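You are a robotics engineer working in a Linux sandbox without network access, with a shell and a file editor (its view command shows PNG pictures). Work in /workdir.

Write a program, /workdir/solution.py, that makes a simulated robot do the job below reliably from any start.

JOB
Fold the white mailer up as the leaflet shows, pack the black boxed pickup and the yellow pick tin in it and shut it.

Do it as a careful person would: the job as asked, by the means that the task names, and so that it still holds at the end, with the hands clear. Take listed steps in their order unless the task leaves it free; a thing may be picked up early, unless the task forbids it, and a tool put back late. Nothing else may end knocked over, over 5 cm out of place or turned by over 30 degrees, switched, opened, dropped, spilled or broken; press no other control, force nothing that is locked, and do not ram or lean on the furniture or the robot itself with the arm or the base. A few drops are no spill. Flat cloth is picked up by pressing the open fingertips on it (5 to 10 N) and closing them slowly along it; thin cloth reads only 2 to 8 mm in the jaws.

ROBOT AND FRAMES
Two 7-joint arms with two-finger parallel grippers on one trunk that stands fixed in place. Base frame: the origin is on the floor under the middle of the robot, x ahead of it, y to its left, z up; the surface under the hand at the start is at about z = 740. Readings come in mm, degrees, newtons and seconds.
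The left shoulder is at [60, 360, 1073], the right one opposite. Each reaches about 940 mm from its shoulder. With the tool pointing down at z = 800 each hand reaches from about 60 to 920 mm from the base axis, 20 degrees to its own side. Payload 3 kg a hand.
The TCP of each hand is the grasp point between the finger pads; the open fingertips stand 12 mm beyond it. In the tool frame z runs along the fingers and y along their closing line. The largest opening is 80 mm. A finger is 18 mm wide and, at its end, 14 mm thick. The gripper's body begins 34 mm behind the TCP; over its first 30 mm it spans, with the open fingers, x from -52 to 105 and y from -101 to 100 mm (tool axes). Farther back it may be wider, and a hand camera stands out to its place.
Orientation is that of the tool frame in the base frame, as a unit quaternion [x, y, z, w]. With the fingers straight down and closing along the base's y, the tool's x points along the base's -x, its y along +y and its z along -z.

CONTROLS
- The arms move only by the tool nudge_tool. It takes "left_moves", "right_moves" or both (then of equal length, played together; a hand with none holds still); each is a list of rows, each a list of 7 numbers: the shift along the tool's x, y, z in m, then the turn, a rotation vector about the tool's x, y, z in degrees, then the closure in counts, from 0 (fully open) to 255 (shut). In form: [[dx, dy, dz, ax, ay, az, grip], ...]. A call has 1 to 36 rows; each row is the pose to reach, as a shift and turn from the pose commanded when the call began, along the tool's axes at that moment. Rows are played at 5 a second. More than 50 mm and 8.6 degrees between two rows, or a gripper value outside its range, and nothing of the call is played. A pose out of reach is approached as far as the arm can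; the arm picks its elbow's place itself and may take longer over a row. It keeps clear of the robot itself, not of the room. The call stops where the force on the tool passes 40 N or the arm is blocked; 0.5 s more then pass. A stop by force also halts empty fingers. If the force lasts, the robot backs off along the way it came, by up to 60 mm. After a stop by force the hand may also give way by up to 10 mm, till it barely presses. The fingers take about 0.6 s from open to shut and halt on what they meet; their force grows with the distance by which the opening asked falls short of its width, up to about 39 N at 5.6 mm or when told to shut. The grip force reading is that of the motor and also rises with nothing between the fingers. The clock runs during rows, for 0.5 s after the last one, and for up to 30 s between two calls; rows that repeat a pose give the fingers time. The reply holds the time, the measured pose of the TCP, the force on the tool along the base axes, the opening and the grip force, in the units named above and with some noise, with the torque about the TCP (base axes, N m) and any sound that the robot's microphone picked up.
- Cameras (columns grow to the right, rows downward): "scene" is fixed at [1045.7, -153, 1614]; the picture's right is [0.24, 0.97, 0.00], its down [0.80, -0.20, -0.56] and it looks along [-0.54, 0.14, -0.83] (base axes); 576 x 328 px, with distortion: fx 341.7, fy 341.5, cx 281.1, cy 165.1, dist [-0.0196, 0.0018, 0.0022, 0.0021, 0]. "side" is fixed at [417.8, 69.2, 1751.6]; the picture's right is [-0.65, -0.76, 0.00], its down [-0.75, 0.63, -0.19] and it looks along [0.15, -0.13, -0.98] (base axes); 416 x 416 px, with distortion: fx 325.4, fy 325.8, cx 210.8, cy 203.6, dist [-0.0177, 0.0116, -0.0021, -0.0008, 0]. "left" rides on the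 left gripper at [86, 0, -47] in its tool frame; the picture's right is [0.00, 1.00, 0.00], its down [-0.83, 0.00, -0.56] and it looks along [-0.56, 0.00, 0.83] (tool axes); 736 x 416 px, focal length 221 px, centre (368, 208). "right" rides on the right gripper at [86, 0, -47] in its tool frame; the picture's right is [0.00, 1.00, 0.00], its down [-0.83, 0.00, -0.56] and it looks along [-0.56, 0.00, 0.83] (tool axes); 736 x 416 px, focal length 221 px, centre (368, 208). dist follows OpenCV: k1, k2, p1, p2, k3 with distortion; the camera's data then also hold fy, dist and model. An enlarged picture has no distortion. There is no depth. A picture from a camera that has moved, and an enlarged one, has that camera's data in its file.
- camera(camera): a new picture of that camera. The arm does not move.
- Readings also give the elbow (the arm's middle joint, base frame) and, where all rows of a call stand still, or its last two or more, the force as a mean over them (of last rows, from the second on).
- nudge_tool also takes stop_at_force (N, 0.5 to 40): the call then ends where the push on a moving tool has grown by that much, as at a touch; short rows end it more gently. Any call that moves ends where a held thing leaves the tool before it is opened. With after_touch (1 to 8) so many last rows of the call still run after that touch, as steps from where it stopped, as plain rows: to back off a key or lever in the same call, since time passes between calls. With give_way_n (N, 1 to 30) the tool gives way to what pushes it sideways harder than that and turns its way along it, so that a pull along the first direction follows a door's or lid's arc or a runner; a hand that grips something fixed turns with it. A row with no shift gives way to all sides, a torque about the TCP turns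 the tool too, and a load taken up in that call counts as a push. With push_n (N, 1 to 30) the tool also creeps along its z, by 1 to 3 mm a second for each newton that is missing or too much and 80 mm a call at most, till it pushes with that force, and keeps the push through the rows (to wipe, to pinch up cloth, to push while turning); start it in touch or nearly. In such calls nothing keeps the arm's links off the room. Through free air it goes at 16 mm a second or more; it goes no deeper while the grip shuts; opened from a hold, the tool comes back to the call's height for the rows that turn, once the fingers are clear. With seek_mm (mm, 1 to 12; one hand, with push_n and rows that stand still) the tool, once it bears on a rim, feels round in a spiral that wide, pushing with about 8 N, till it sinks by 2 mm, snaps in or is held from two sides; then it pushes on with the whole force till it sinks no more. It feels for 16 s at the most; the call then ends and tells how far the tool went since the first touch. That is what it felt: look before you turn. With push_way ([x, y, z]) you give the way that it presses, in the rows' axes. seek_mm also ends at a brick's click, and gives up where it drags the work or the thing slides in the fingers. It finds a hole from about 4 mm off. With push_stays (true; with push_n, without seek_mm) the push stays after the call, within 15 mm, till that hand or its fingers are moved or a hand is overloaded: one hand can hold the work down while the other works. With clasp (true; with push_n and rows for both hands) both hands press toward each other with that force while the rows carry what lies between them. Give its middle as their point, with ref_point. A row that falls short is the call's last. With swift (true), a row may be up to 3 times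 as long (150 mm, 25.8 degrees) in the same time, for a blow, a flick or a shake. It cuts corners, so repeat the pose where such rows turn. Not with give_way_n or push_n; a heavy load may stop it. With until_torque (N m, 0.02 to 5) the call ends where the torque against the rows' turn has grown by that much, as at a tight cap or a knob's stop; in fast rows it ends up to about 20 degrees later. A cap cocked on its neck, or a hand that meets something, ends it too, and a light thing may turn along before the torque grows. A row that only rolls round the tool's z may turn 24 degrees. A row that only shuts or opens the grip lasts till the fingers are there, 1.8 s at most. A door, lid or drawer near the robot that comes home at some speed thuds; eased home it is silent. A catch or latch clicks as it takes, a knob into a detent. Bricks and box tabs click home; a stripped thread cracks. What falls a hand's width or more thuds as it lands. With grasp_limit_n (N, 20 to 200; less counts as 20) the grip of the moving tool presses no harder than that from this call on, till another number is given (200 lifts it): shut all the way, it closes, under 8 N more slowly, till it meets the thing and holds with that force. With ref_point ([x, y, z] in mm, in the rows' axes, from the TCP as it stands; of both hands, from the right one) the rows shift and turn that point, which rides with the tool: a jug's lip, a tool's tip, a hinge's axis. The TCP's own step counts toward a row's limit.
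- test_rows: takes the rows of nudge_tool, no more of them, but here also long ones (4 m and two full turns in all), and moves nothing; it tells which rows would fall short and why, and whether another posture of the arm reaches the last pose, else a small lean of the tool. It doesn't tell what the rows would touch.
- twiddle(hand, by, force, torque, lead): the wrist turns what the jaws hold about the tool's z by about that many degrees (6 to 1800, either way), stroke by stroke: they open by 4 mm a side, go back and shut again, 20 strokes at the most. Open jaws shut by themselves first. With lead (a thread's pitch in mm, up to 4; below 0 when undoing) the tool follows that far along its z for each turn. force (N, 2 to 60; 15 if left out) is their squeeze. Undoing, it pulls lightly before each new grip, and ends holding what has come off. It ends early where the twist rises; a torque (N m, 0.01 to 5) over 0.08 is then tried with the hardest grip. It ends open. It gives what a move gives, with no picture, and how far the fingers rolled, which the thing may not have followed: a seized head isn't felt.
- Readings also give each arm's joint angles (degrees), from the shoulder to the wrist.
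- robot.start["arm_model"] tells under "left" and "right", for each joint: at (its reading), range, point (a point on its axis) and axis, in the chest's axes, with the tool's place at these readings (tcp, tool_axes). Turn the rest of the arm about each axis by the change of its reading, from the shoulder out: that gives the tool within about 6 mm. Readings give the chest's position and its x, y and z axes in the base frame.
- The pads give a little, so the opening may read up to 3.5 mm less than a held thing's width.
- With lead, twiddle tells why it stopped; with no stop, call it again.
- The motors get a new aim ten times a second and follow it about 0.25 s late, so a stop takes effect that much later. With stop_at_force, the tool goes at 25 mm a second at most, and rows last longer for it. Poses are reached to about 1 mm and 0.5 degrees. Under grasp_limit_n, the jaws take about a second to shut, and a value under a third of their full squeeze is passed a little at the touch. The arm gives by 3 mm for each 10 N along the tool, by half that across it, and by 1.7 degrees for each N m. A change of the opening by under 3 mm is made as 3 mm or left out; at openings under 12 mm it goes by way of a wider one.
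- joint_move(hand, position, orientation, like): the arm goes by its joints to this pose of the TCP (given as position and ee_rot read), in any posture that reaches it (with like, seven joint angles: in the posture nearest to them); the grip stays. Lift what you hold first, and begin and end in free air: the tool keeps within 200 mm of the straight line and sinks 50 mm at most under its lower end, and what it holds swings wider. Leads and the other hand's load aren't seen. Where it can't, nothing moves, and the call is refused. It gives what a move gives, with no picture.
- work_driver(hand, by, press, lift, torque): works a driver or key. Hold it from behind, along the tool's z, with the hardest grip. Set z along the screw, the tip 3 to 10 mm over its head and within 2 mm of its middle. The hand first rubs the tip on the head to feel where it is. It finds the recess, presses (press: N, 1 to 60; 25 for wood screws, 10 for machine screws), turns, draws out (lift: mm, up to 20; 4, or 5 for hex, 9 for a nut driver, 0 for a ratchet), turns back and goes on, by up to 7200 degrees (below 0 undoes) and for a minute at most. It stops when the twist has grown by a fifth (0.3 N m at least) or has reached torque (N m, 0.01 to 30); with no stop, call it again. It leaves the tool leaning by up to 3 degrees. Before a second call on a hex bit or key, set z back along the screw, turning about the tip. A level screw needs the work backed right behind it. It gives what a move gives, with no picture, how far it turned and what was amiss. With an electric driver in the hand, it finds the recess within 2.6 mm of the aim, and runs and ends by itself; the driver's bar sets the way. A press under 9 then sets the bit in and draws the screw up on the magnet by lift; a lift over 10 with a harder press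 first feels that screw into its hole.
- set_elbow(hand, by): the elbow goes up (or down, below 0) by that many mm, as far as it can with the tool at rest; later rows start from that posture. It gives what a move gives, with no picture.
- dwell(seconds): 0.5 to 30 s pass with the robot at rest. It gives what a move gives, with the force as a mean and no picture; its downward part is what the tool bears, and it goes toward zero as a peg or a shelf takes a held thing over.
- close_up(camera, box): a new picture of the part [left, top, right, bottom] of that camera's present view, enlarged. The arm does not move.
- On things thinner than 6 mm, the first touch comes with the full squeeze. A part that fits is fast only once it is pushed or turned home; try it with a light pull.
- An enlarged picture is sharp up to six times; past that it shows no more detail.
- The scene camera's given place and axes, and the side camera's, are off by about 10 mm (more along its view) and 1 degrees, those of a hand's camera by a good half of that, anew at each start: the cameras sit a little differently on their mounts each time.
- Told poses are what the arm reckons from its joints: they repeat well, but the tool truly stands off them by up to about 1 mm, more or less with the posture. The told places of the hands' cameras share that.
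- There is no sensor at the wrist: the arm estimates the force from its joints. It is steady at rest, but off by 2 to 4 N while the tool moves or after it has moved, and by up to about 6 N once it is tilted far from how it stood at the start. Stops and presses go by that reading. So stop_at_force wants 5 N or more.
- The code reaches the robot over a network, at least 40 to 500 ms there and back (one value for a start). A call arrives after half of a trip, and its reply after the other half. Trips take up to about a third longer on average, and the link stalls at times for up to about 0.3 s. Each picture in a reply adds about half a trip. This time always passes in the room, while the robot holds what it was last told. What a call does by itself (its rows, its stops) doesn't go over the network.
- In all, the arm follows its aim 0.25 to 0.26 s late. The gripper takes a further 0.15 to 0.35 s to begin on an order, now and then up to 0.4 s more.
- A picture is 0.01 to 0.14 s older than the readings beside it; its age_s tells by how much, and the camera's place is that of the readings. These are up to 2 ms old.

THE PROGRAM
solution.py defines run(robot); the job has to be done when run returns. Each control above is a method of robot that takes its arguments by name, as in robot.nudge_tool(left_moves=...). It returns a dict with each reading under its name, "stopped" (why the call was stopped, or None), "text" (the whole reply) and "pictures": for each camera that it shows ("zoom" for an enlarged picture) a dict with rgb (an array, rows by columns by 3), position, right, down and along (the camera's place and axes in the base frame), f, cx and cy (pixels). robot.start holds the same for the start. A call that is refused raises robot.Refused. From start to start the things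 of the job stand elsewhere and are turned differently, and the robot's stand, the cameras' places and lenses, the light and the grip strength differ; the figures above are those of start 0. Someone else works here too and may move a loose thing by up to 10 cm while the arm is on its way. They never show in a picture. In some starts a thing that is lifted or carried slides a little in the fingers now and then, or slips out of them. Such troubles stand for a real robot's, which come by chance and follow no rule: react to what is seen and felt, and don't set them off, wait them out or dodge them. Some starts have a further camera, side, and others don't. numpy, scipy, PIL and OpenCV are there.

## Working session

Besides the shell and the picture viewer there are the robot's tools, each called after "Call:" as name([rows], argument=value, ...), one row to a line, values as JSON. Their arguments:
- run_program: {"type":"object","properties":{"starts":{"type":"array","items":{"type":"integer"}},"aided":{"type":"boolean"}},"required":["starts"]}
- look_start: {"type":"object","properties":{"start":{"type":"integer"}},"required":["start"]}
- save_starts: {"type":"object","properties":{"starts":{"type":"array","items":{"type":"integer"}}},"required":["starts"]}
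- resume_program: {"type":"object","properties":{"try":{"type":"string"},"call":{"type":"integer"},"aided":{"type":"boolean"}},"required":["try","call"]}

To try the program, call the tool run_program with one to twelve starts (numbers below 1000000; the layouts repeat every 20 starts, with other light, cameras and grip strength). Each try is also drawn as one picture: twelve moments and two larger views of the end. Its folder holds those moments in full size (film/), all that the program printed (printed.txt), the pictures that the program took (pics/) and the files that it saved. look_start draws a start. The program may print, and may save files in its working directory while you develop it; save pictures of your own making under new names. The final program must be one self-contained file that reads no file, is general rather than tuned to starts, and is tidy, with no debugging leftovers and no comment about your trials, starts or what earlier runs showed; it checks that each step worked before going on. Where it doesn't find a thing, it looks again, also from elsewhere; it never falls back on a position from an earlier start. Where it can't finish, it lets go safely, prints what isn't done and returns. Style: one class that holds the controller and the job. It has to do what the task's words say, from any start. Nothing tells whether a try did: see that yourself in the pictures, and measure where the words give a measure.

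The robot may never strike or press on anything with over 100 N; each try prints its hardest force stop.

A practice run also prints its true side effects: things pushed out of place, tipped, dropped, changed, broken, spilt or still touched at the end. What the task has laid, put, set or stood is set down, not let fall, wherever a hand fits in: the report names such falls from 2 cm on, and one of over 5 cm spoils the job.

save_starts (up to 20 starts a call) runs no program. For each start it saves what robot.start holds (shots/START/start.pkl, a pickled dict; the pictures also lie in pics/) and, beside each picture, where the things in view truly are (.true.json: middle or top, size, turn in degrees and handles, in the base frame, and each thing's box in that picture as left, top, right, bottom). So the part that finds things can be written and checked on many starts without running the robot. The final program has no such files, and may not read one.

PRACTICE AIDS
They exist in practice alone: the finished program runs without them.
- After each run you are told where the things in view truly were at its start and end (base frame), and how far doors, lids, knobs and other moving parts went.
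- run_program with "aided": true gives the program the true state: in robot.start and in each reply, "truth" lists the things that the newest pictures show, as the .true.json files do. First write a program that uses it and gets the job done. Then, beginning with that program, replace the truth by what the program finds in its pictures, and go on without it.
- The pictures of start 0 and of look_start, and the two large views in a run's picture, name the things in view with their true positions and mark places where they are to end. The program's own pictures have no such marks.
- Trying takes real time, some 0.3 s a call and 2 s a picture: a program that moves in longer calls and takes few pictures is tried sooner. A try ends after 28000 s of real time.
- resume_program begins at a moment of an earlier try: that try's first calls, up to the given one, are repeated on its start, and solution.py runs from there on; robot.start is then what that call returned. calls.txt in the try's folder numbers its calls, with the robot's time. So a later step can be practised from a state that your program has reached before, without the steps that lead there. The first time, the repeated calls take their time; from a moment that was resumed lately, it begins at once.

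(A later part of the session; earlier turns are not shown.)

Call:
run_program(starts=[21,24,29,32,33,34], aided=true)

```text
start 21: the program ran to its end; ended at 1653 s after 653 calls; force stops 2, the hardest at 43 N; side effects: none; picture: runs/097_start21/film.png
truly, at the start (base frame, mm): white mailer middle [405.0, 93.0, 741.0], turned -86.0 degrees; black boxed pickup middle [484.0, 348.0, 749.0], turned -71.0 degrees; white mailer inside top [409.0, 94.0, 743.0], turned -86.0 degrees; yellow pick tin middle [458.0, -303.0, 748.0], turned -120.0 degrees; white mailer left inner wall middle [393.0, 276.0, 741.0], turned to 0.0 degrees (shut 90.0, open 0.0); white mailer left wall top middle [395.0, 244.0, 741.0], turned to 0.0 degrees (shut 90.0, open 0.0); white mailer left back ear middle [480.0, 207.0, 741.0], turned to 0.0 degrees (shut 90.0, open 0.0); white mailer left outer wall middle [397.0, 211.0, 741.0], turned to -0.0 degrees (shut 90.0, open 0.0); white mailer right lid wing middle [577.0, 6.0, 741.0], turned to 0.0 degrees (shut 90.0, open 0.0); white mailer left lid wing middle [564.0, 203.0, 741.0], turned to 0.0 degrees (shut 90.0, open 0.0); white mailer right inner wall middle [417.0, -89.0, 741.0], turned to 0.0 degrees (shut 90.0, open 0.0); white mailer right back ear middle [494.0, -9.0, 741.0], turned to 0.0 degrees (shut 90.0, open 0.0); mailer leaflet middle [843.0, 5.0, 873.0], turned -92.0 degrees; white mailer left front ear middle [316.0, 196.0, 741.0], turned to -0.0 degrees (shut 90.0, open 0.0); white mailer right wall top middle [415.0, -57.0, 741.0], turned to 0.0 degrees (shut 90.0, open 0.0); white mailer right outer wall middle [413.0, -24.0, 741.0], turned to -0.0 degrees (shut 90.0, open 0.0)
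truly, at the end (base frame, mm): white mailer middle [454.0, -2.0, 741.0], turned -91.0 degrees; black boxed pickup middle [484.0, 348.0, 749.0], turned -71.0 degrees; white mailer inside top [458.0, -2.0, 743.0], turned -91.0 degrees; yellow pick tin middle [451.0, -30.0, 751.0], turned -122.0 degrees; white mailer left wall top middle [455.0, 83.0, 801.0], turned to 87.7 degrees (shut 90.0, open 0.0); white mailer right wall top middle [452.0, -87.0, 801.0], turned to 87.6 degrees (shut 90.0, open 0.0); white mailer left lid wing middle [456.0, 75.0, 777.0], turned to 89.0 degrees (shut 90.0, open 0.0); white mailer left outer wall middle [455.0, 87.0, 771.0], turned to 89.5 degrees (shut 90.0, open 0.0); white mailer left front ear middle [425.0, 84.0, 770.0], turned to 89.5 degrees (shut 90.0, open 0.0); white mailer left inner wall middle [455.0, 80.0, 772.0], turned to 91.6 degrees (shut 90.0, open 0.0); white mailer right lid wing middle [453.0, -79.0, 777.0], turned to 89.0 degrees (shut 90.0, open 0.0); white mailer right outer wall middle [452.0, -90.0, 771.0], turned to 89.5 degrees (shut 90.0, open 0.0); white mailer right back ear middle [482.0, -87.0, 769.0], turned to 89.5 degrees (shut 90.0, open 0.0); white mailer left back ear middle [485.0, 83.0, 769.0], turned to 89.5 degrees (shut 90.0, open 0.0); white mailer right inner wall middle [452.0, -83.0, 772.0], turned to 91.7 degrees (shut 90.0, open 0.0); white mailer right front ear middle [422.0, -86.0, 770.0], turned to 89.5 degrees (shut 90.0, open 0.0)
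truly, parts that move: white mailer left inner wall turns from 90 (shut) to 0 (open) degrees: 0 at the start, 0 to 137.7 on the way, 91.6 at the end; white mailer left wall top turns from 90 (shut) to 0 (open) degrees: 0 at the start, -5.3 to 89 on the way, 87.7 at the end; white mailer left back ear turns from 90 (shut) to 0 (open) degrees: 0 at the start, -20.5 to 144.1 on the way, 89.5 at the end; white mailer left outer wall turns from 90 (shut) to 0 (open) degrees: -0 at the start, -1.9 to 90.6 on the way, 89.5 at the end; white mailer right lid wing turns from 90 (shut) to 0 (open) degrees: 0 at the start, 0 to 144.9 on the way, 89 at the end; white mailer left lid wing turns from 90 (shut) to 0 (open) degrees: 0 at the start, 0 to 144.9 on the way, 89 at the end; white mailer right inner wall turns from 90 (shut) to 0 (open) degrees: 0 at the start, 0 to 136.1 on the way, 91.7 at the end; white mailer right back ear turns from 90 (shut) to 0 (open) degrees: 0 at the start, -20.5 to 142 on the way, 89.5 at the end

start 24: the program ran to its end; ended at 1155 s after 423 calls; force stops 4, the hardest at 52 N; side effects: none; picture: runs/097_start24/film.png
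truly, at the start (base frame, mm): white mailer middle [379.0, 7.0, 741.0], turned -36.0 degrees; black boxed pickup middle [352.0, 351.0, 749.0], turned 10.0 degrees; white mailer inside top [381.0, 10.0, 743.0], turned -36.0 degrees; yellow pick tin middle [411.0, -299.0, 748.0], turned -122.0 degrees; white mailer right inner wall middle [527.0, -101.0, 741.0], turned to 0.0 degrees (shut 90.0, open 0.0); white mailer tuck flap middle [522.0, 204.0, 741.0], turned to -0.0 degrees (shut 90.0, open 0.0); white mailer right wall top middle [501.0, -82.0, 741.0], turned to 0.0 degrees (shut 90.0, open 0.0); white mailer right front ear middle [418.0, -124.0, 741.0], turned to -0.0 degrees (shut 90.0, open 0.0); white mailer right outer wall middle [474.0, -63.0, 741.0], turned to -0.0 degrees (shut 90.0, open 0.0); white mailer lid middle [476.0, 141.0, 741.0], turned to -0.0 degrees (shut 90.0, open 0.0); white mailer right lid wing middle [556.0, 83.0, 741.0], turned to 0.0 degrees (shut 90.0, open 0.0); mailer leaflet middle [739.0, -20.0, 873.0], turned -97.0 degrees; white mailer right back ear middle [515.0, 9.0, 741.0], turned to 0.0 degrees (shut 90.0, open 0.0); white mailer left lid wing middle [397.0, 199.0, 741.0], turned to 0.0 degrees (shut 90.0, open 0.0); white mailer front wall middle [330.0, -60.0, 741.0], turned to 0.0 degrees (shut 90.0, open 0.0); white mailer back wall middle [428.0, 74.0, 741.0], turned to -0.0 degrees (shut 90.0, open 0.0)
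truly, at the end (base frame, mm): white mailer middle [412.0, -2.0, 741.0], turned -88.0 degrees; black boxed pickup middle [352.0, 351.0, 749.0], turned 10.0 degrees; white mailer inside top [416.0, -2.0, 743.0], turned -88.0 degrees; yellow pick tin middle [411.0, -299.0, 748.0], turned -122.0 degrees; white mailer right inner wall middle [418.0, -185.0, 748.0], turned to 12.1 degrees (shut 90.0, open 0.0); white mailer left lid wing middle [492.0, 99.0, 850.0], turned to 0.0 degrees (shut 90.0, open 0.0); white mailer left inner wall middle [406.0, 180.0, 747.0], turned to 12.1 degrees (shut 90.0, open 0.0); white mailer right lid wing middle [498.0, -98.0, 850.0], turned to 0.0 degrees (shut 90.0, open 0.0); white mailer right wall top middle [417.0, -153.0, 742.0], turned to -1.1 degrees (shut 90.0, open 0.0); white mailer left wall top middle [407.0, 149.0, 742.0], turned to -1.3 degrees (shut 90.0, open 0.0); white mailer left back ear middle [448.0, 87.0, 775.0], turned to 83.5 degrees (shut 90.0, open 0.0); white mailer right back ear middle [454.0, -89.0, 775.0], turned to 83.3 degrees (shut 90.0, open 0.0); white mailer right outer wall middle [416.0, -120.0, 742.0], turned to 0.6 degrees (shut 90.0, open 0.0); white mailer left outer wall middle [408.0, 116.0, 742.0], turned to 0.3 degrees (shut 90.0, open 0.0); white mailer right front ear middle [384.0, -89.0, 770.0], turned to 88.6 degrees (shut 90.0, open 0.0); white mailer lid middle [495.0, 0.0, 849.0], turned to 2.1 degrees (shut 90.0, open 0.0)
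truly, parts that move: white mailer right inner wall turns from 90 (shut) to 0 (open) degrees: 0 at the start, 0 to 38.3 on the way, 12.1 at the end; white mailer tuck flap turns from 90 (shut) to 0 (open) degrees: -0 at the start, -0 to 36.8 on the way, 18.2 at the end; white mailer right wall top turns from 90 (shut) to 0 (open) degrees: 0 at the start, -5.3 to 4.4 on the way, -1.1 at the end; white mailer right front ear turns from 90 (shut) to 0 (open) degrees: -0 at the start, -27.8 to 150 on the way, 88.6 at the end; white mailer right outer wall turns from 90 (shut) to 0 (open) degrees: -0 at the start, -1.9 to 1.9 on the way, 0.6 at the end; white mailer lid turns from 90 (shut) to 0 (open) degrees: -0 at the start, -0.2 to 15 on the way, 2.1 at the end; white mailer right lid wing turns from 90 (shut) to 0 (open) degrees: 0 at the start, 0 to 0 on the way, 0 at the end; white mailer right back ear turns from 90 (shut) to 0 (open) degrees: 0 at the start, -20.2 to 142.4 on the way, 83.3 at the end

start 29: the program ran to its end; ended at 620 s after 249 calls; force stops 1, the hardest at 40 N; side effects: none; picture: runs/097_start29/film.png
truly, at the start (base frame, mm): white mailer middle [553.0, 79.0, 741.0], turned -104.0 degrees; black boxed pickup middle [640.0, 369.0, 749.0], turned 36.0 degrees; white mailer inside top [557.0, 78.0, 743.0], turned -104.0 degrees; yellow pick tin middle [644.0, -305.0, 748.0], turned -75.0 degrees; white mailer left front ear middle [500.0, 205.0, 741.0], turned to -0.0 degrees (shut 90.0, open 0.0); white mailer left wall top middle [589.0, 226.0, 741.0], turned to 0.0 degrees (shut 90.0, open 0.0); white mailer left inner wall middle [597.0, 257.0, 741.0], turned to 0.0 degrees (shut 90.0, open 0.0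); white mailer left outer wall middle [581.0, 194.0, 741.0], turned to -0.0 degrees (shut 90.0, open 0.0); white mailer right inner wall middle [508.0, -98.0, 741.0], turned to 0.0 degrees (shut 90.0, open 0.0); white mailer front wall middle [472.0, 99.0, 741.0], turned to 0.0 degrees (shut 90.0, open 0.0); white mailer left back ear middle [659.0, 165.0, 741.0], turned to 0.0 degrees (shut 90.0, open 0.0); white mailer right wall top middle [516.0, -67.0, 741.0], turned to 0.0 degrees (shut 90.0, open 0.0); white mailer right outer wall middle [524.0, -35.0, 741.0], turned to -0.0 degrees (shut 90.0, open 0.0); white mailer right front ear middle [447.0, -6.0, 741.0], turned to -0.0 degrees (shut 90.0, open 0.0); white mailer right back ear middle [606.0, -46.0, 741.0], turned to 0.0 degrees (shut 90.0, open 0.0); white mailer back wall middle [634.0, 59.0, 741.0], turned to -0.0 degrees (shut 90.0, open 0.0)
truly, at the end (base frame, mm): white mailer middle [508.0, -80.0, 742.0], turned -90.0 degrees; black boxed pickup middle [640.0, 369.0, 749.0], turned 36.0 degrees; white mailer inside top [512.0, -80.0, 743.0], turned -90.0 degrees; yellow pick tin middle [644.0, -305.0, 748.0], turned -75.0 degrees; white mailer left inner wall middle [508.0, 104.0, 742.0], turned to 0.0 degrees (shut 90.0, open 0.0); white mailer left wall top middle [508.0, 71.0, 742.0], turned to -0.1 degrees (shut 90.0, open 0.0); white mailer right back ear middle [589.0, -189.0, 745.0], turned to -0.1 degrees (shut 90.0, open 0.0); white mailer right lid wing middle [672.0, -179.0, 756.0], turned to -0.0 degrees (shut 90.0, open 0.0); white mailer left outer wall middle [508.0, 38.0, 742.0], turned to 0.1 degrees (shut 90.0, open 0.0); white mailer right inner wall middle [507.0, -263.0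, 742.0], turned to 0.0 degrees (shut 90.0, open 0.0); white mailer left back ear middle [590.0, 29.0, 745.0], turned to -0.1 degrees (shut 90.0, open 0.0); white mailer right wall top middle [507.0, -230.0, 742.0], turned to -0.0 degrees (shut 90.0, open 0.0); white mailer right outer wall middle [507.0, -198.0, 742.0], turned to 0.0 degrees (shut 90.0, open 0.0); white mailer left front ear middle [426.0, 30.0, 742.0], turned to 0.7 degrees (shut 90.0, open 0.0); white mailer left lid wing middle [673.0, 18.0, 756.0], turned to -0.0 degrees (shut 90.0, open 0.0); white mailer lid middle [672.0, -80.0, 756.0], turned to -0.7 degrees (shut 90.0, open 0.0)
truly, parts that move: white mailer left front ear turns from 90 (shut) to 0 (open) degrees: -0 at the start, -0 to 0.7 on the way, 0.7 at the end; white mailer left wall top turns from 90 (shut) to 0 (open) degrees: 0 at the start, -0.1 to 0 on the way, -0.1 at the end; white mailer left inner wall turns from 90 (shut) to 0 (open) degrees: 0 at the start, 0 to 0 on the way, 0 at the end; white mailer left outer wall turns from 90 (shut) to 0 (open) degrees: -0 at the start, -0 to 0.1 on the way, 0.1 at the end; white mailer right inner wall turns from 90 (shut) to 0 (open) degrees: 0 at the start, 0 to 0 on the way, 0 at the end; white mailer front wall turns from 90 (shut) to 0 (open) degrees: 0 at the start, -0.1 to 14.6 on the way, -0.1 at the end; white mailer left back ear turns from 90 (shut) to 0 (open) degrees: 0 at the start, -0.1 to 0 on the way, -0.1 at the end; white mailer right wall top turns from 90 (shut) to 0 (open) degrees: 0 at the start, 0 to 0 on the way, -0 at the end

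start 32: the program ran to its end; ended at 670 s after 264 calls; force stops 6, the hardest at 45 N; side effects: none; picture: runs/097_start32/film.png
truly, at the start (base frame, mm): white mailer middle [326.0, -136.0, 741.0], turned -96.0 degrees; black boxed pickup middle [449.0, 160.0, 749.0], turned -12.0 degrees; white mailer inside top [330.0, -136.0, 743.0], turned -96.0 degrees; yellow pick tin middle [430.0, -504.0, 748.0], turned -117.0 degrees; mailer leaflet middle [786.0, -195.0, 873.0], turned -92.0 degrees; white mailer left lid wing middle [501.0, -54.0, 741.0], turned to 0.0 degrees (shut 90.0, open 0.0); white mailer tuck flap middle [569.0, -159.0, 741.0], turned to -0.0 degrees (shut 90.0, open 0.0); white mailer right inner wall middle [309.0, -318.0, 741.0], turned to 0.0 degrees (shut 90.0, open 0.0); white mailer right back ear middle [398.0, -252.0, 741.0], turned to 0.0 degrees (shut 90.0, open 0.0); white mailer right wall top middle [312.0, -286.0, 741.0], turned to 0.0 degrees (shut 90.0, open 0.0); white mailer right lid wing middle [482.0, -250.0, 741.0], turned to 0.0 degrees (shut 90.0, open 0.0); white mailer right outer wall middle [315.0, -253.0, 741.0], turned to -0.0 degrees (shut 90.0, open 0.0); white mailer lid middle [491.0, -152.0, 741.0], turned to -0.0 degrees (shut 90.0, open 0.0); white mailer left back ear middle [418.0, -36.0, 741.0], turned to 0.0 degrees (shut 90.0, open 0.0); white mailer right front ear middle [234.0, -236.0, 741.0], turned to -0.0 degrees (shut 90.0, open 0.0); napkin middle [932.0, 212.0, 758.0], its own corners [[956.0, 321.0, 741.0], [912.0, 239.0, 742.0], [896.0, 80.0, 741.0], [984.0, 189.0, 741.0]], 26% lying open
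truly, at the end (base frame, mm): white mailer middle [284.0, -77.0, 742.0], turned -90.0 degrees; black boxed pickup middle [449.0, 160.0, 749.0], turned -12.0 degrees; white mailer inside top [288.0, -77.0, 743.0], turned -90.0 degrees; yellow pick tin middle [430.0, -504.0, 748.0], turned -117.0 degrees; white mailer left inner wall middle [284.0, 106.0, 742.0], turned to 0.2 degrees (shut 90.0, open 0.0); white mailer left wall top middle [284.0, 73.0, 742.0], turned to 0.2 degrees (shut 90.0, open 0.0); white mailer left outer wall middle [284.0, 41.0, 742.0], turned to 0.0 degrees (shut 90.0, open 0.0); white mailer right back ear middle [366.0, -186.0, 742.0], turned to 0.4 degrees (shut 90.0, open 0.0); white mailer right inner wall middle [284.0, -261.0, 742.0], turned to 0.0 degrees (shut 90.0, open 0.0); white mailer right wall top middle [284.0, -228.0, 742.0], turned to 0.0 degrees (shut 90.0, open 0.0); white mailer left back ear middle [366.0, 31.0, 742.0], turned to 0.2 degrees (shut 90.0, open 0.0); white mailer right lid wing middle [450.0, -176.0, 742.0], turned to 0.6 degrees (shut 90.0, open 0.0); white mailer right outer wall middle [284.0, -195.0, 742.0], turned to 0.0 degrees (shut 90.0, open 0.0); white mailer left front ear middle [203.0, 31.0, 732.0], turned to 0.9 degrees (shut 90.0, open 0.0); white mailer left lid wing middle [450.0, 21.0, 742.0], turned to 0.1 degrees (shut 90.0, open 0.0); white mailer back wall middle [368.0, -77.0, 742.0], turned to 0.1 degrees (shut 90.0, open 0.0)
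truly, parts that move: white mailer left lid wing turns from 90 (shut) to 0 (open) degrees: 0 at the start, 0 to 0.2 on the way, 0.1 at the end; white mailer tuck flap turns from 90 (shut) to 0 (open) degrees: -0 at the start, -0 to 45.4 on the way, 18.5 at the end; white mailer right inner wall turns from 90 (shut) to 0 (open) degrees: 0 at the start, 0 to 0 on the way, 0 at the end; white mailer right back ear turns from 90 (shut) to 0 (open) degrees: 0 at the start, 0 to 0.6 on the way, 0.4 at the end; white mailer right wall top turns from 90 (shut) to 0 (open) degrees: 0 at the start, 0 to 0 on the way, 0 at the end; white mailer right lid wing turns from 90 (shut) to 0 (open) degrees: 0 at the start, 0 to 0.7 on the way, 0.6 at the end; white mailer right outer wall turns from 90 (shut) to 0 (open) degrees: -0 at the start, -0 to 1 on the way, 0 at the end; white mailer lid turns from 90 (shut) to 0 (open) degrees: -0 at the start, -6.9 to 11 on the way, 0.2 at the end

start 33: the program ran to its end; ended at 736 s after 266 calls; force stops 8, the hardest at 43 N; side effects: none; picture: runs/097_start33/film.png
truly, at the start (base frame, mm): white mailer middle [387.0, -48.0, 741.0], turned -63.0 degrees; black boxed pickup middle [454.0, 294.0, 749.0], turned -133.0 degrees; white mailer inside top [390.0, -46.0, 743.0], turned -63.0 degrees; yellow pick tin middle [404.0, -318.0, 748.0], turned -84.0 degrees; white mailer left lid wing middle [491.0, 114.0, 741.0], turned to 0.0 degrees (shut 90.0, open 0.0); white mailer left back ear middle [412.0, 86.0, 741.0], turned to 0.0 degrees (shut 90.0, open 0.0); white mailer lid middle [535.0, 26.0, 741.0], turned to -0.0 degrees (shut 90.0, open 0.0); white mailer tuck flap middle [605.0, 61.0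, 741.0], turned to -0.0 degrees (shut 90.0, open 0.0); white mailer back wall middle [462.0, -11.0, 741.0], turned to -0.0 degrees (shut 90.0, open 0.0); white mailer left outer wall middle [334.0, 57.0, 741.0], turned to -0.0 degrees (shut 90.0, open 0.0); white mailer left wall top middle [319.0, 87.0, 741.0], turned to 0.0 degrees (shut 90.0, open 0.0); white mailer left inner wall middle [305.0, 116.0, 741.0], turned to 0.0 degrees (shut 90.0, open 0.0); white mailer right inner wall middle [469.0, -212.0, 741.0], turned to 0.0 degrees (shut 90.0, open 0.0); white mailer right lid wing middle [579.0, -62.0, 741.0], turned to 0.0 degrees (shut 90.0, open 0.0); white mailer right wall top middle [454.0, -183.0, 741.0], turned to 0.0 degrees (shut 90.0, open 0.0); white mailer right back ear middle [509.0, -109.0, 741.0], turned to 0.0 degrees (shut 90.0, open 0.0)
truly, at the end (base frame, mm): white mailer middle [386.0, -31.0, 742.0], turned -91.0 degrees; black boxed pickup middle [454.0, 294.0, 749.0], turned -133.0 degrees; white mailer inside top [390.0, -31.0, 743.0], turned -91.0 degrees; yellow pick tin middle [404.0, -318.0, 748.0], turned -84.0 degrees; white mailer right lid wing middle [445.0, -131.0, 853.0], turned to 0.0 degrees (shut 90.0, open 0.0); white mailer tuck flap middle [440.0, -32.0, 929.0], turned to 21.3 degrees (shut 90.0, open 0.0); white mailer left lid wing middle [450.0, 66.0, 853.0], turned to 0.0 degrees (shut 90.0, open 0.0); white mailer lid middle [448.0, -32.0, 853.0], turned to 5.0 degrees (shut 90.0, open 0.0); white mailer right back ear middle [444.0, -140.0, 769.0], turned to -8.4 degrees (shut 90.0, open 0.0); white mailer right inner wall middle [382.0, -214.0, 741.0], turned to 0.1 degrees (shut 90.0, open 0.0); white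 mailer left inner wall middle [391.0, 152.0, 742.0], turned to 0.0 degrees (shut 90.0, open 0.0); white mailer left back ear middle [449.0, 76.0, 769.0], turned to -8.4 degrees (shut 90.0, open 0.0); white mailer left wall top middle [390.0, 120.0, 742.0], turned to -0.0 degrees (shut 90.0, open 0.0); white mailer right wall top middle [382.0, -181.0, 742.0], turned to -0.1 degrees (shut 90.0, open 0.0); white mailer left front ear middle [308.0, 80.0, 750.0], turned to 0.0 degrees (shut 90.0, open 0.0); white mailer left outer wall middle [389.0, 87.0, 742.0], turned to 0.0 degrees (shut 90.0, open 0.0)
truly, parts that move: white mailer left lid wing turns from 90 (shut) to 0 (open) degrees: 0 at the start, 0 to 0 on the way, 0 at the end; white mailer left back ear turns from 90 (shut) to 0 (open) degrees: 0 at the start, -20.1 to 0.2 on the way, -8.4 at the end; white mailer lid turns from 90 (shut) to 0 (open) degrees: -0 at the start, -0.1 to 17.2 on the way, 5 at the end; white mailer tuck flap turns from 90 (shut) to 0 (open) degrees: -0 at the start, -0 to 41.5 on the way, 21.3 at the end; white mailer back wall turns from 90 (shut) to 0 (open) degrees: -0 at the start, -0 to 145 on the way, 83.7 at the end; white mailer left outer wall turns from 90 (shut) to 0 (open) degrees: -0 at the start, -0 to 2.5 on the way, 0 at the end; white mailer left wall top turns from 90 (shut) to 0 (open) degrees: 0 at the start, -0.1 to 0 on the way, -0 at the end; white mailer left inner wall turns from 90 (shut) to 0 (open) degrees: 0 at the start, 0 to 0.1 on the way, 0 at the end

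start 34: the program ran to its end; ended at 719 s after 284 calls; force stops 8, the hardest at 53 N; side effects: none; picture: runs/097_start34/film.png
truly, at the start (base frame, mm): white mailer middle [383.0, -221.0, 741.0], turned -79.0 degrees; black boxed pickup middle [414.0, 122.0, 749.0], turned -39.0 degrees; white mailer inside top [387.0, -220.0, 743.0], turned -79.0 degrees; yellow pick tin middle [399.0, -518.0, 748.0], turned -103.0 degrees; white mailer left back ear middle [442.0, -99.0, 741.0], turned to 0.0 degrees (shut 90.0, open 0.0); white mailer left lid wing middle [526.0, -92.0, 741.0], turned to 0.0 degrees (shut 90.0, open 0.0); white mailer left outer wall middle [360.0, -106.0, 741.0], turned to -0.0 degrees (shut 90.0, open 0.0); white mailer left wall top middle [353.0, -73.0, 741.0], turned to 0.0 degrees (shut 90.0, open 0.0); white mailer back wall middle [465.0, -205.0, 741.0], turned to -0.0 degrees (shut 90.0, open 0.0); white mailer lid middle [545.0, -189.0, 741.0], turned to -0.0 degrees (shut 90.0, open 0.0); white mailer left inner wall middle [347.0, -42.0, 741.0], turned to 0.0 degrees (shut 90.0, open 0.0); white mailer tuck flap middle [622.0, -173.0, 741.0], turned to -0.0 degrees (shut 90.0, open 0.0); white mailer left front ear middle [281.0, -131.0, 741.0], turned to -0.0 degrees (shut 90.0, open 0.0); white mailer right lid wing middle [565.0, -285.0, 741.0], turned to 0.0 degrees (shut 90.0, open 0.0); white mailer right inner wall middle [419.0, -401.0, 741.0], turned to 0.0 degrees (shut 90.0, open 0.0); white mailer right back ear middle [485.0, -312.0, 741.0], turned to 0.0 degrees (shut 90.0, open 0.0)
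truly, at the end (base frame, mm): white mailer middle [386.0, -192.0, 742.0], turned -95.0 degrees; black boxed pickup middle [493.0, 136.0, 749.0], turned -40.0 degrees; white mailer inside top [390.0, -192.0, 743.0], turned -95.0 degrees; yellow pick tin middle [399.0, -518.0, 748.0], turned -103.0 degrees; white mailer right lid wing middle [441.0, -296.0, 853.0], turned to 0.0 degrees (shut 90.0, open 0.0); white mailer tuck flap middle [446.0, -197.0, 930.0], turned to 16.7 degrees (shut 90.0, open 0.0); white mailer left lid wing middle [458.0, -99.0, 853.0], turned to 0.0 degrees (shut 90.0, open 0.0); white mailer lid middle [449.0, -197.0, 852.0], turned to 3.4 degrees (shut 90.0, open 0.0); white mailer right back ear middle [437.0, -305.0, 769.0], turned to -9.2 degrees (shut 90.0, open 0.0); white mailer right inner wall middle [369.0, -374.0, 742.0], turned to -0.0 degrees (shut 90.0, open 0.0); white mailer left inner wall middle [402.0, -9.0, 741.0], turned to 0.0 degrees (shut 90.0, open 0.0); white mailer left front ear middle [315.0, -76.0, 750.0], turned to 0.0 degrees (shut 90.0, open 0.0); white mailer right wall top middle [372.0, -342.0, 742.0], turned to -0.0 degrees (shut 90.0, open 0.0); white mailer left wall top middle [399.0, -41.0, 742.0], turned to -0.0 degrees (shut 90.0, open 0.0); white mailer left back ear middle [456.0, -89.0, 769.0], turned to -9.2 degrees (shut 90.0, open 0.0); white mailer right outer wall middle [375.0, -309.0, 742.0], turned to 0.0 degrees (shut 90.0, open 0.0)
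truly, parts that move: white mailer left back ear turns from 90 (shut) to 0 (open) degrees: 0 at the start, -21.1 to 0 on the way, -9.2 at the end; white mailer left lid wing turns from 90 (shut) to 0 (open) degrees: 0 at the start, 0 to 0 on the way, 0 at the end; white mailer left outer wall turns from 90 (shut) to 0 (open) degrees: -0 at the start, -0.8 to 2.5 on the way, 0 at the end; white mailer left wall top turns from 90 (shut) to 0 (open) degrees: 0 at the start, -0.1 to 0.4 on the way, -0 at the end; white mailer back wall turns from 90 (shut) to 0 (open) degrees: -0 at the start, -0 to 145.3 on the way, 83.3 at the end; white mailer lid turns from 90 (shut) to 0 (open) degrees: -0 at the start, -0.2 to 15.3 on the way, 3.4 at the end; white mailer left inner wall turns from 90 (shut) to 0 (open) degrees: 0 at the start, 0 to 0.4 on the way, 0 at the end; white mailer tuck flap turns from 90 (shut) to 0 (open) degrees: -0 at the start, -0 to 34 on the way, 16.7 at the end
```

```bash
cd /workdir && cat > dev/lg.sh <<'E'
#!/bin/sh
# compact log view: dev/lg.sh run
cut -c1-${W:-200} runs/$1/log.txt | awk '/^#/{printf "\n%s",$0;next}{sub(/^ +/,"");printf " |%s",$0}'; echo
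E
chmod +x dev/lg.sh; dev/lg.sh 097_start21
```

```text
 |>1 406,97,-86  q1.00 ERR [1.1 3.7] -0.3 |>2 405,92,-86  q1.00 |items3 pickup err [-2.6 -4. ] -1 pick tin err [2.4 2. ] -0
#13 slide [360. -20.] |STOP 20 row 14 (left hand):  40 N (t |Interrupted: stopped in row 14 (left hand): the force on the tool passed its limit at 40 N (the readings are from after the stop); the commanded pose is now the measured one |>4 398,67,-87  q1.00
#31 slide [360. -20.] |>5 365,-11,-90  q1.00
#51 curl tuck flap |>6 367,-11,-90 TF=6 q1.00
#69 curl tuck flap |>7 365,-11,-90  q1.00
#84 curl tuck flap |>8 363,-10,-90 TF=10 q1.00
#99 curl tuck flap |>9 360,-10,-90  q1.00
#114 curl tuck flap |>10 358,-9,-90  q1.00
#129 curl tuck flap |>11 356,-9,-91  q1.00
#144 curl tuck flap |>12 355,-9,-91 TF=21 q1.00
#162 slide [375. -10.] |STOP 169 row 4 (left hand):  43 N (th |Interrupted: stopped in row 4 (left hand): the force on the tool passed its limit at 43 N (the readings are from after the stop); the commanded pose is now the measured one |>13 359,-8,-91  q1.00
#180 slide [375. -10.] |>14 372,-10,-90  q1.00
#199 crease_front_wall |>15 369,-10,-90 FW=19 q1.00
#221 fold_back_wall |>16 369,-11,-90 BW=82 lid=10 LBE=-4 LLW=3 q0.83 lid:3! LBE:-9! RBE:-9! |items17 pickup err [-0.6 -3.7] -4 pick tin err [1.4 0.3] -0
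#252 slide [465.   0.] |>18 450,-2,-92 BW=78 RBE=3 q0.80 lid:3! LBE:-9! RBE:-9!
#272 slide [465.   0.] |>19 463,-1,-90 BW=83 lid=3 LBE=-8 RBE=-8 q0.83
#291 fold_front_wall |>20 465,-1,-90 FW=88 LFE=-13 LLW=0 RFE=-12 q0.78 ERR [-0.  -2.2] 0.0 |items21 pickup err [-1.6 -4.2] -4 pick tin err [1.4 1.8] -0
#317 curl left inner wall |>22 464,-4,-90 LIW=15 q0.79 ERR [ 0.3 -2.2] 0.0
#337 curl left inner wall |>23 464,-8,-90 LIW=22 q0.78
#355 curl right inner wall |>24 464,-7,-90 RIW=13 q0.81 ERR [ 0.4 -2.2] -0.1
#373 curl right inner wall |>25 464,-5,-90 RIW=18 q0.81 ERR [-0.2 -2.2] -0.1
#391 fold_ear right back |>26 463,-6,-90 BW=78 TF=25 LIW=11 RBE=87 q0.82 TF:21!
#410 fold_ear right front |>27 462,-6,-90 RFE=88 q0.85 TF:21!
#431 fold_ear left back |>28 462,-6,-90 lid=-0 LBE=84 RIW=10 q0.82 TF:21! RBE:84!
#450 fold_ear left front |>29 462,-6,-91 LFE=90 q0.83 TF:21! RBE:84! |items30 pickup err [-0.6 -3. ] -4 pick tin err [ 1.4 -0. ] -0
#477 roll_wall left |heard: click, click |latch w14/F3/z23/44 w12/F1/z23/47 w18/F-1/z23/48 w17/F4/z20/54 w16/F14/z19/64 w16/F21/z19/70 w16/F26/z19/70 w16/F30/z19/70 w17/F1/z19/68 w20/F1/z23/55 |>31 462,-6,-91 BW=87 lid=3 TF=21 LOW=89 LWT=90 LIW=90 q0.83 ERR [-0.1 -2.6] 0.3 LBE:90!
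#523 roll_wall right |heard: click, click |latch w10/F-1/z22/54 w16/F-1/z22/47 w18/F-2/z22/54 w17/F5/z19/58 w17/F13/z18/70 w16/F18/z17/81** w17/F0/z17/81** w22/F-1/z18/79** w22/F21/z16/89** w22/F0/z80/88** |>32 461,-7,-91 LBE=81 ROW=90 RWT=90 RIW=89 q0.71 lid:1! RBE:90! |items33 pickup err [-1.6 -4. ] -4 pick tin err [1.4 1. ] -0
#565 pack pick tin |items34 pick tin err [-0.6  1. ] -0 |>35 461,-7,-91 lid=6 TF=18 q0.74 lid:1! RBE:90! |inside36 {'pick tin', 'pickup'}
#590 fold_wing left |>37 462,-7,-91 lid=1 LLW=84 RBE=83 q0.75 ERR [ 0.5 -2.4] 0.1 RBE:90!
#611 fold_wing right |>38 461,-4,-91 RLW=88 q0.81 ERR [ 0.2 -2.2] 0.1 RBE:90!
#632 shut |>39 454,-4,-91 FW=91 BW=91 lid=90 TF=81 LBE=84 q0.93 LBE:90! RBE:90! |END 1652 s cpu 49
```

View /workdir/runs/097_start21/film.png

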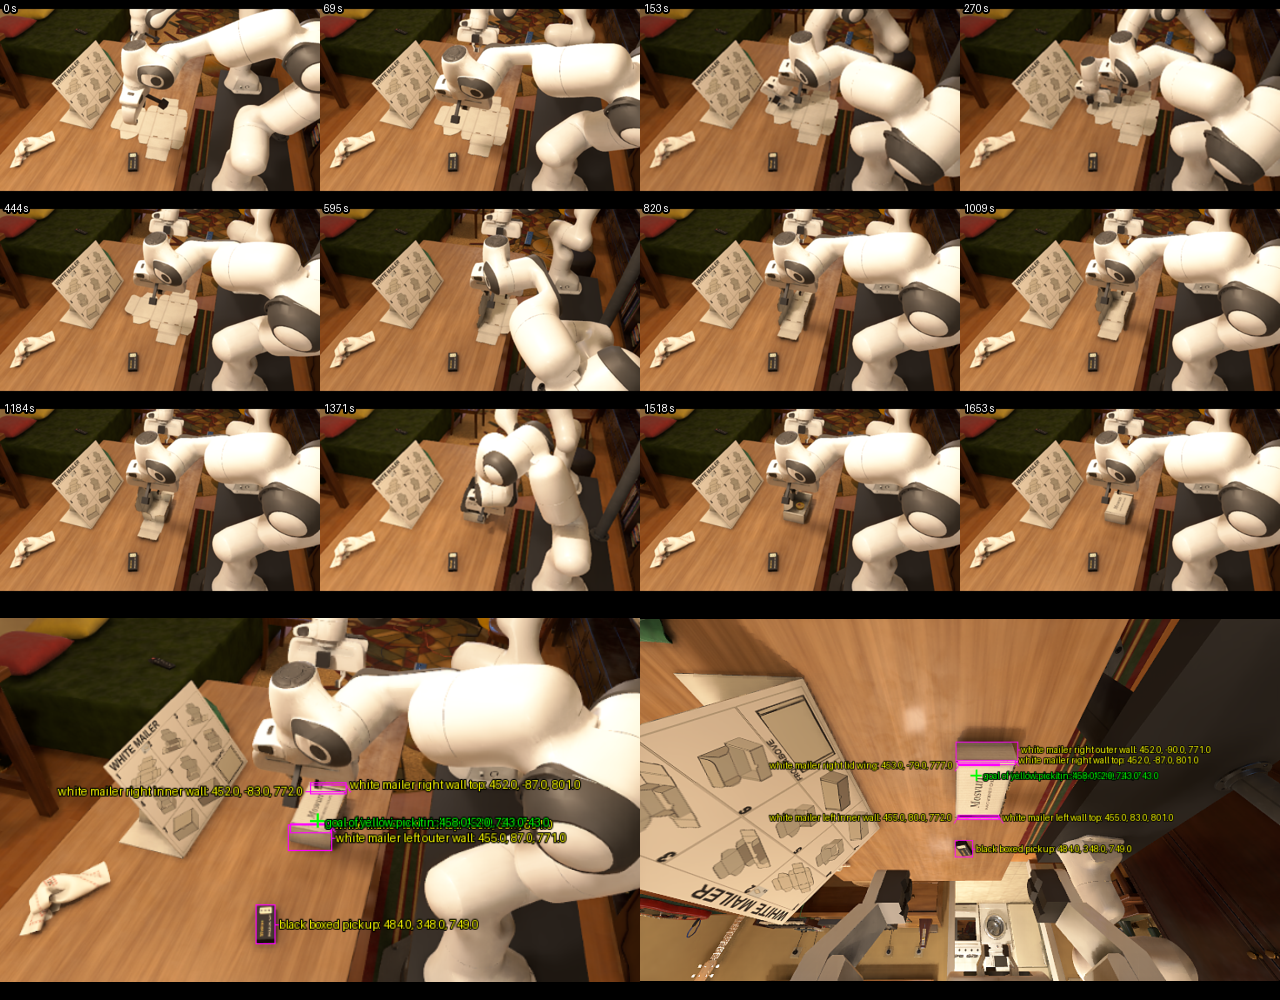

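```bash
cd /workdir; for s in 24 29 32; do echo "== $s"; dev/lg.sh 097_start$s | sed 's/|Interrupted: stopped in row[^|]*//g'; done
```

```text
== 24
 |>1 379,5,-36  q1.00 |>2 379,6,-36  q1.00 |items3 pickup err [-2.1 -1.8] 2 pick tin err [ 6.9 -1.8] -0
#13 slide [274.8 -20. ] |>4 287,-21,-83  q1.00
#34 slide [274.8 -20. ] |>5 277,-21,-89  q1.00
#53 curl tuck flap |>6 278,-22,-88 TF=8 q1.00
#71 curl tuck flap |>7 277,-22,-88 TF=19 q1.00
#89 crease_front_wall |>8 276,-22,-88 FW=19 q1.00
#111 fold_back_wall |>9 275,-22,-88 BW=81 lid=12 TF=16 RBE=-3 q0.96 lid:4! LBE:-9! RBE:-9! |items10 pickup err [-4.1 -1.8] 0 pick tin err [ 6.9 -0.8] -0
#142 slide [422.8   0. ] |SHORT 147 right hand out of reach, approached as far as the arm can: row 12 (row 12: the arm would meet the other arm; short by 19.0 mm and 0.0 degrees) |Interrupted: a pose was out of reach |ROUTE right 15 [139.4  -8.   47.2] |>11 277,-21,-88 lid=4 LBE=-9 RBE=-8 q0.96
#158 slide [422.8   0. ] |STOP 165 row 10 (left hand):  52 N (t |ROUTE right 7 [117.9  12.7  17.5] |>12 296,-18,-88 TF=19 q0.93
#176 slide [422.8   0. ] |STOP 183 row 26 (left hand):  49 N (t |ROUTE right 8 [113.1  52.6  18. ] |>13 349,-9,-88  q0.86
#194 slide [422.8   0. ] |STOP 201 row 3 (left hand):  40 N (th |>14 352,-8,-88  q0.84
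#212 slide [422.8   0. ] |STOP 219 row 4 (left hand):  40 N (th |>15 357,-7,-88  q0.89
#230 slide [422.8   0. ] |>16 414,-1,-90  q0.83
#249 fold_front_wall |>17 416,-1,-90 FW=88 RFE=-12 q0.79 LFE:-13! |items18 pickup err [-4.1 -2. ] 0 pick tin err [7.9 1. ] -0
#275 curl left inner wall |>19 416,-4,-90 LIW=10 q0.77 LFE:-13!
#295 curl left inner wall |>20 416,-7,-90 LIW=22 q0.79 LFE:-13!
#313 curl right inner wall |>21 416,-6,-89 RIW=14 q0.82 LFE:-13!
#331 curl right inner wall |>22 414,-4,-89 RIW=21 q0.84 LFE:-13!
#349 fold_ear right back |>23 414,-4,-89 BW=77 LIW=11 RBE=89 q0.84 LFE:-13! RBE:84!
#368 fold_ear right front |>24 414,-4,-88 RFE=90 q0.86 LFE:-13! RBE:84!
#389 fold_ear left back |>25 413,-3,-88 lid=1 LBE=84 RIW=10 q0.80 LFE:-13! RBE:84!
#408 fold_ear left front |Not done: joint_move was refused: it found no way there; nothing moved; the mailer is not packed and shut. |END 1155 s cpu 41
== 29
 |>1 551,83,-104  q1.00 ERR [-1.5  3.9] 0.0 |>2 552,79,-104  q1.00 |items3 pickup err [-6.2 -6.3] -3 pick tin err [0.8 0.7] 0
#13 slide [491.5 -60. ] |>4 497,-49,-91  q1.00
#33 slide [491.5 -60. ] |>5 494,-59,-90  q1.00
#52 curl tuck flap |>6 493,-59,-90  q1.00
#70 curl tuck flap |>7 492,-59,-90  q1.00
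#88 curl tuck flap |>8 492,-59,-90  q1.00
#106 curl tuck flap |>9 491,-58,-90 TF=3 q1.00
#124 curl tuck flap |>10 488,-58,-91 TF=15 q1.00
#142 slide [506.5 -80. ] |>11 506,-79,-90  q1.00
#161 crease_front_wall |>12 507,-79,-90 TF=34 q0.90
#183 crease_front_wall |>13 506,-79,-90 TF=19 q1.00
#205 crease_front_wall |STOP 216 row 12 (left hand):  40 N (t |>14 507,-80,-90 BW=5 TF=13 q1.00
#227 crease_front_wall |>15 507,-80,-91 lid=3 q1.00 |Not done: the front wall is not folded; the mailer is not packed and shut. |END 620 s cpu 18
== 32
 |>1 325,-135,-96  q0.99 |>2 328,-135,-95  q0.99 |items3 pickup err [-2.9  0.9] 0 pick tin err [5.1 2.9] -0
#13 slide [282.7 -60. ] |STOP 20 row 7 (right hand):  45 N (t |>4 324,-128,-95  q1.00
#31 slide [282.7 -60. ] |STOP 38 row 14 (right hand):  40 N ( |>5 312,-109,-93  q1.00
#49 slide [282.7 -60. ] |STOP 56 row 9 (right hand):  43 N (t |>6 304,-97,-92  q1.00
#67 slide [282.7 -60. ] |STOP 74 row 11 (right hand):  40 N ( |>7 295,-81,-91  q1.00
#85 slide [282.7 -60. ] |STOP 92 row 3 (right hand):  40 N (t |>8 295,-80,-91  q1.00
#103 slide [282.7 -60. ] |STOP 110 row 5 (right hand):  40 N (t |>9 293,-76,-91  q1.00
#121 curl tuck flap |>10 294,-77,-91  q1.00
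#139 curl tuck flap |>11 293,-77,-91 TF=14 q1.00
#157 curl tuck flap |>12 290,-78,-91 TF=23 q1.00
#176 crease_front_wall |>13 290,-78,-91 FW=-14 TF=17 q1.00
#198 crease_front_wall |>14 288,-78,-91 FW=-18 q1.00
#220 crease_front_wall |>15 286,-77,-90  q1.00
#242 crease_front_wall |>16 286,-76,-90  q1.00 |Not done: the front wall is not folded; the mailer is not packed and shut. |END 670 s cpu 19
```

```bash
cd /workdir && for s in 33 34; do echo "== $s"; dev/lg.sh 097_start$s | sed 's/|Interrupted: stopped in row[^|]*//g'; done; cat dev/cl.py
```

```text
== 33
 |>1 378,-47,-64  q1.00 ERR [-8.3  1.5] -0.2 |>2 386,-49,-63  q0.98 |items3 pickup err [-1.9 -1.2] -0 pick tin err [ 2.1 -3.2] 0
#13 slide [333.2 -20. ] |>4 337,-24,-87  q1.00
#33 curl tuck flap |>5 337,-24,-87 TF=8 q1.00
#51 curl tuck flap |>6 337,-25,-87 TF=24 q1.00
#69 crease_front_wall |>7 335,-24,-87 FW=26 TF=32 q0.98
#91 fold_back_wall |>8 335,-25,-87 FW=17 BW=86 lid=6 TF=22 LBE=-9 RBE=-6 q0.87 |items9 pickup err [-1.9 -2.3] 1 pick tin err [ 2.1 -1.3] 0
#122 slide [465. -30.] |STOP 129 row 6 (right hand):  40 N (t |>10 341,-27,-88  q0.83
#140 slide [465. -30.] |STOP 147 row 4 (right hand):  40 N (t |>11 345,-28,-89  q0.83
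#158 slide [465. -30.] |STOP 165 row 8 (right hand):  40 N (t |>12 357,-29,-90  q0.89
#176 slide [465. -30.] |STOP 183 row 5 (right hand):  43 N (t |>13 362,-30,-90  q0.83
#194 slide [465. -30.] |STOP 201 row 3 (right hand):  41 N (t |>14 366,-31,-91  q0.84
#212 slide [465. -30.] |STOP 219 row 7 (right hand):  40 N (t |>15 377,-31,-91  q0.88
#230 slide [465. -30.] |STOP 237 row 5 (right hand):  40 N (t |>16 383,-32,-91  q0.87
#248 slide [465. -30.] |STOP 255 row 3 (right hand):  40 N (t |>17 386,-32,-92  q0.86 |Not done: the blank is not in a place to work on it; the mailer is not packed and shut. |END 735 s cpu 24
== 34
 |>1 380,-219,-79  q1.00 ERR [-3.7  2.5] -0.4 |>2 384,-222,-78  q0.97 |items3 pickup err [-1.5  3.4] 0 pick tin err [3.5 1.4] -0
#13 slide [ 340.1 -170. ] |>4 350,-178,-87  q1.00
#32 slide [ 340.1 -170. ] |>5 344,-173,-89  q1.00
#51 curl tuck flap |>6 345,-173,-89 TF=5 q1.00
#69 curl tuck flap |>7 343,-173,-89 TF=17 q1.00
#87 crease_front_wall |>8 342,-173,-89 FW=21 q1.00
#109 fold_back_wall |>9 341,-174,-89 FW=18 BW=82 lid=10 LBE=-5 q0.77 lid:4! RBE:-9! |items10 pickup err [-2.5  3.3] -2 pick tin err [ 2.5 -1.7] -0
#140 slide [ 465. -190.] |STOP 147 row 2 (right hand):  40 N (t |>11 343,-176,-90 BW=85 lid=5 LBE=-9 RBE=-9 q0.81
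#158 slide [ 465. -190.] |STOP 165 row 7 (right hand):  40 N (t |>12 354,-179,-91  q0.79
#176 slide [ 465. -190.] |STOP 183 row 9 (right hand):  40 N (t |ROUTE right 8 [56.5 10.  17.1] |>13 370,-183,-92  q0.80
#194 slide [ 465. -190.] |STOP 201 row 4 (right hand):  53 N (t |>14 373,-185,-93  q0.78
#212 slide [ 465. -190.] |STOP 219 row 3 (right hand):  43 N (t |>15 377,-186,-93  q0.78
#230 slide [ 465. -190.] |STOP 237 row 2 (right hand):  40 N (t |>16 379,-188,-94  q0.79
#248 slide [ 465. -190.] |STOP 255 row 3 (right hand):  45 N (t |>17 382,-190,-94  q0.78
#266 slide [ 465. -190.] |STOP 273 row 4 (right hand):  40 N (t |>18 386,-192,-95  q0.78 |Not done: the blank is not in a place to work on it; the mailer is not packed and shut. |END 718 s cpu 32
"python3 dev/cl.py run first last hand [hinge prefixes]: per call readings in the box frame"
import sys,pickle,numpy as np
from scipy.spatial.transform import Rotation
np.set_printoptions(precision=1,suppress=True,linewidth=200)
def calls(run):
    out=[]; f=open(f'/workdir/runs/{run}/calls.pkl','rb')
    while True:
        try: out.append(pickle.load(f))
        except EOFError: return out
def short(k): return k if k=='lid' else ''.join(w[0] for w in k.split()).upper()
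if __name__=='__main__':
    run,a,b,hand=sys.argv[1],int(sys.argv[2]),int(sys.argv[3]),sys.argv[4]; names=sys.argv[5:]
    for c in calls(run):
        if not a<=c['n']<=b: continue
        r=c['reply']; s=c['state']
        if hand+'_position' not in r: continue
        Z=Rotation.from_euler('z',s['yaw'],degrees=True).as_matrix(); R=Rotation.from_quat(r[hand+'_ee_rot']).as_matrix()
        p=(np.array(r[hand+'_position'])+R[:,2]*11.6-s['origin'])@Z; F=np.array(r.get(hand+'_force',[0,0,0]))@Z
        T={short(t['name'].replace('white mailer ','')):t for t in r.get('truth') or []}
        print(c['n'],c['control'][:5],''.join(k[0] for k in c['kw'] if 'moves' in k),'p',p,'F',F,'w%.1f g%.1f'%(r[hand+'_width'],r[hand+'_grip_force']),*['%s=%.1f'%(k,T[k]['now']) for k in names if k in T and 'now' in T[k]],'STOP'*bool(r.get('stopped')),*[l for l in r['text'].splitlines() if 'heard' in l])
```

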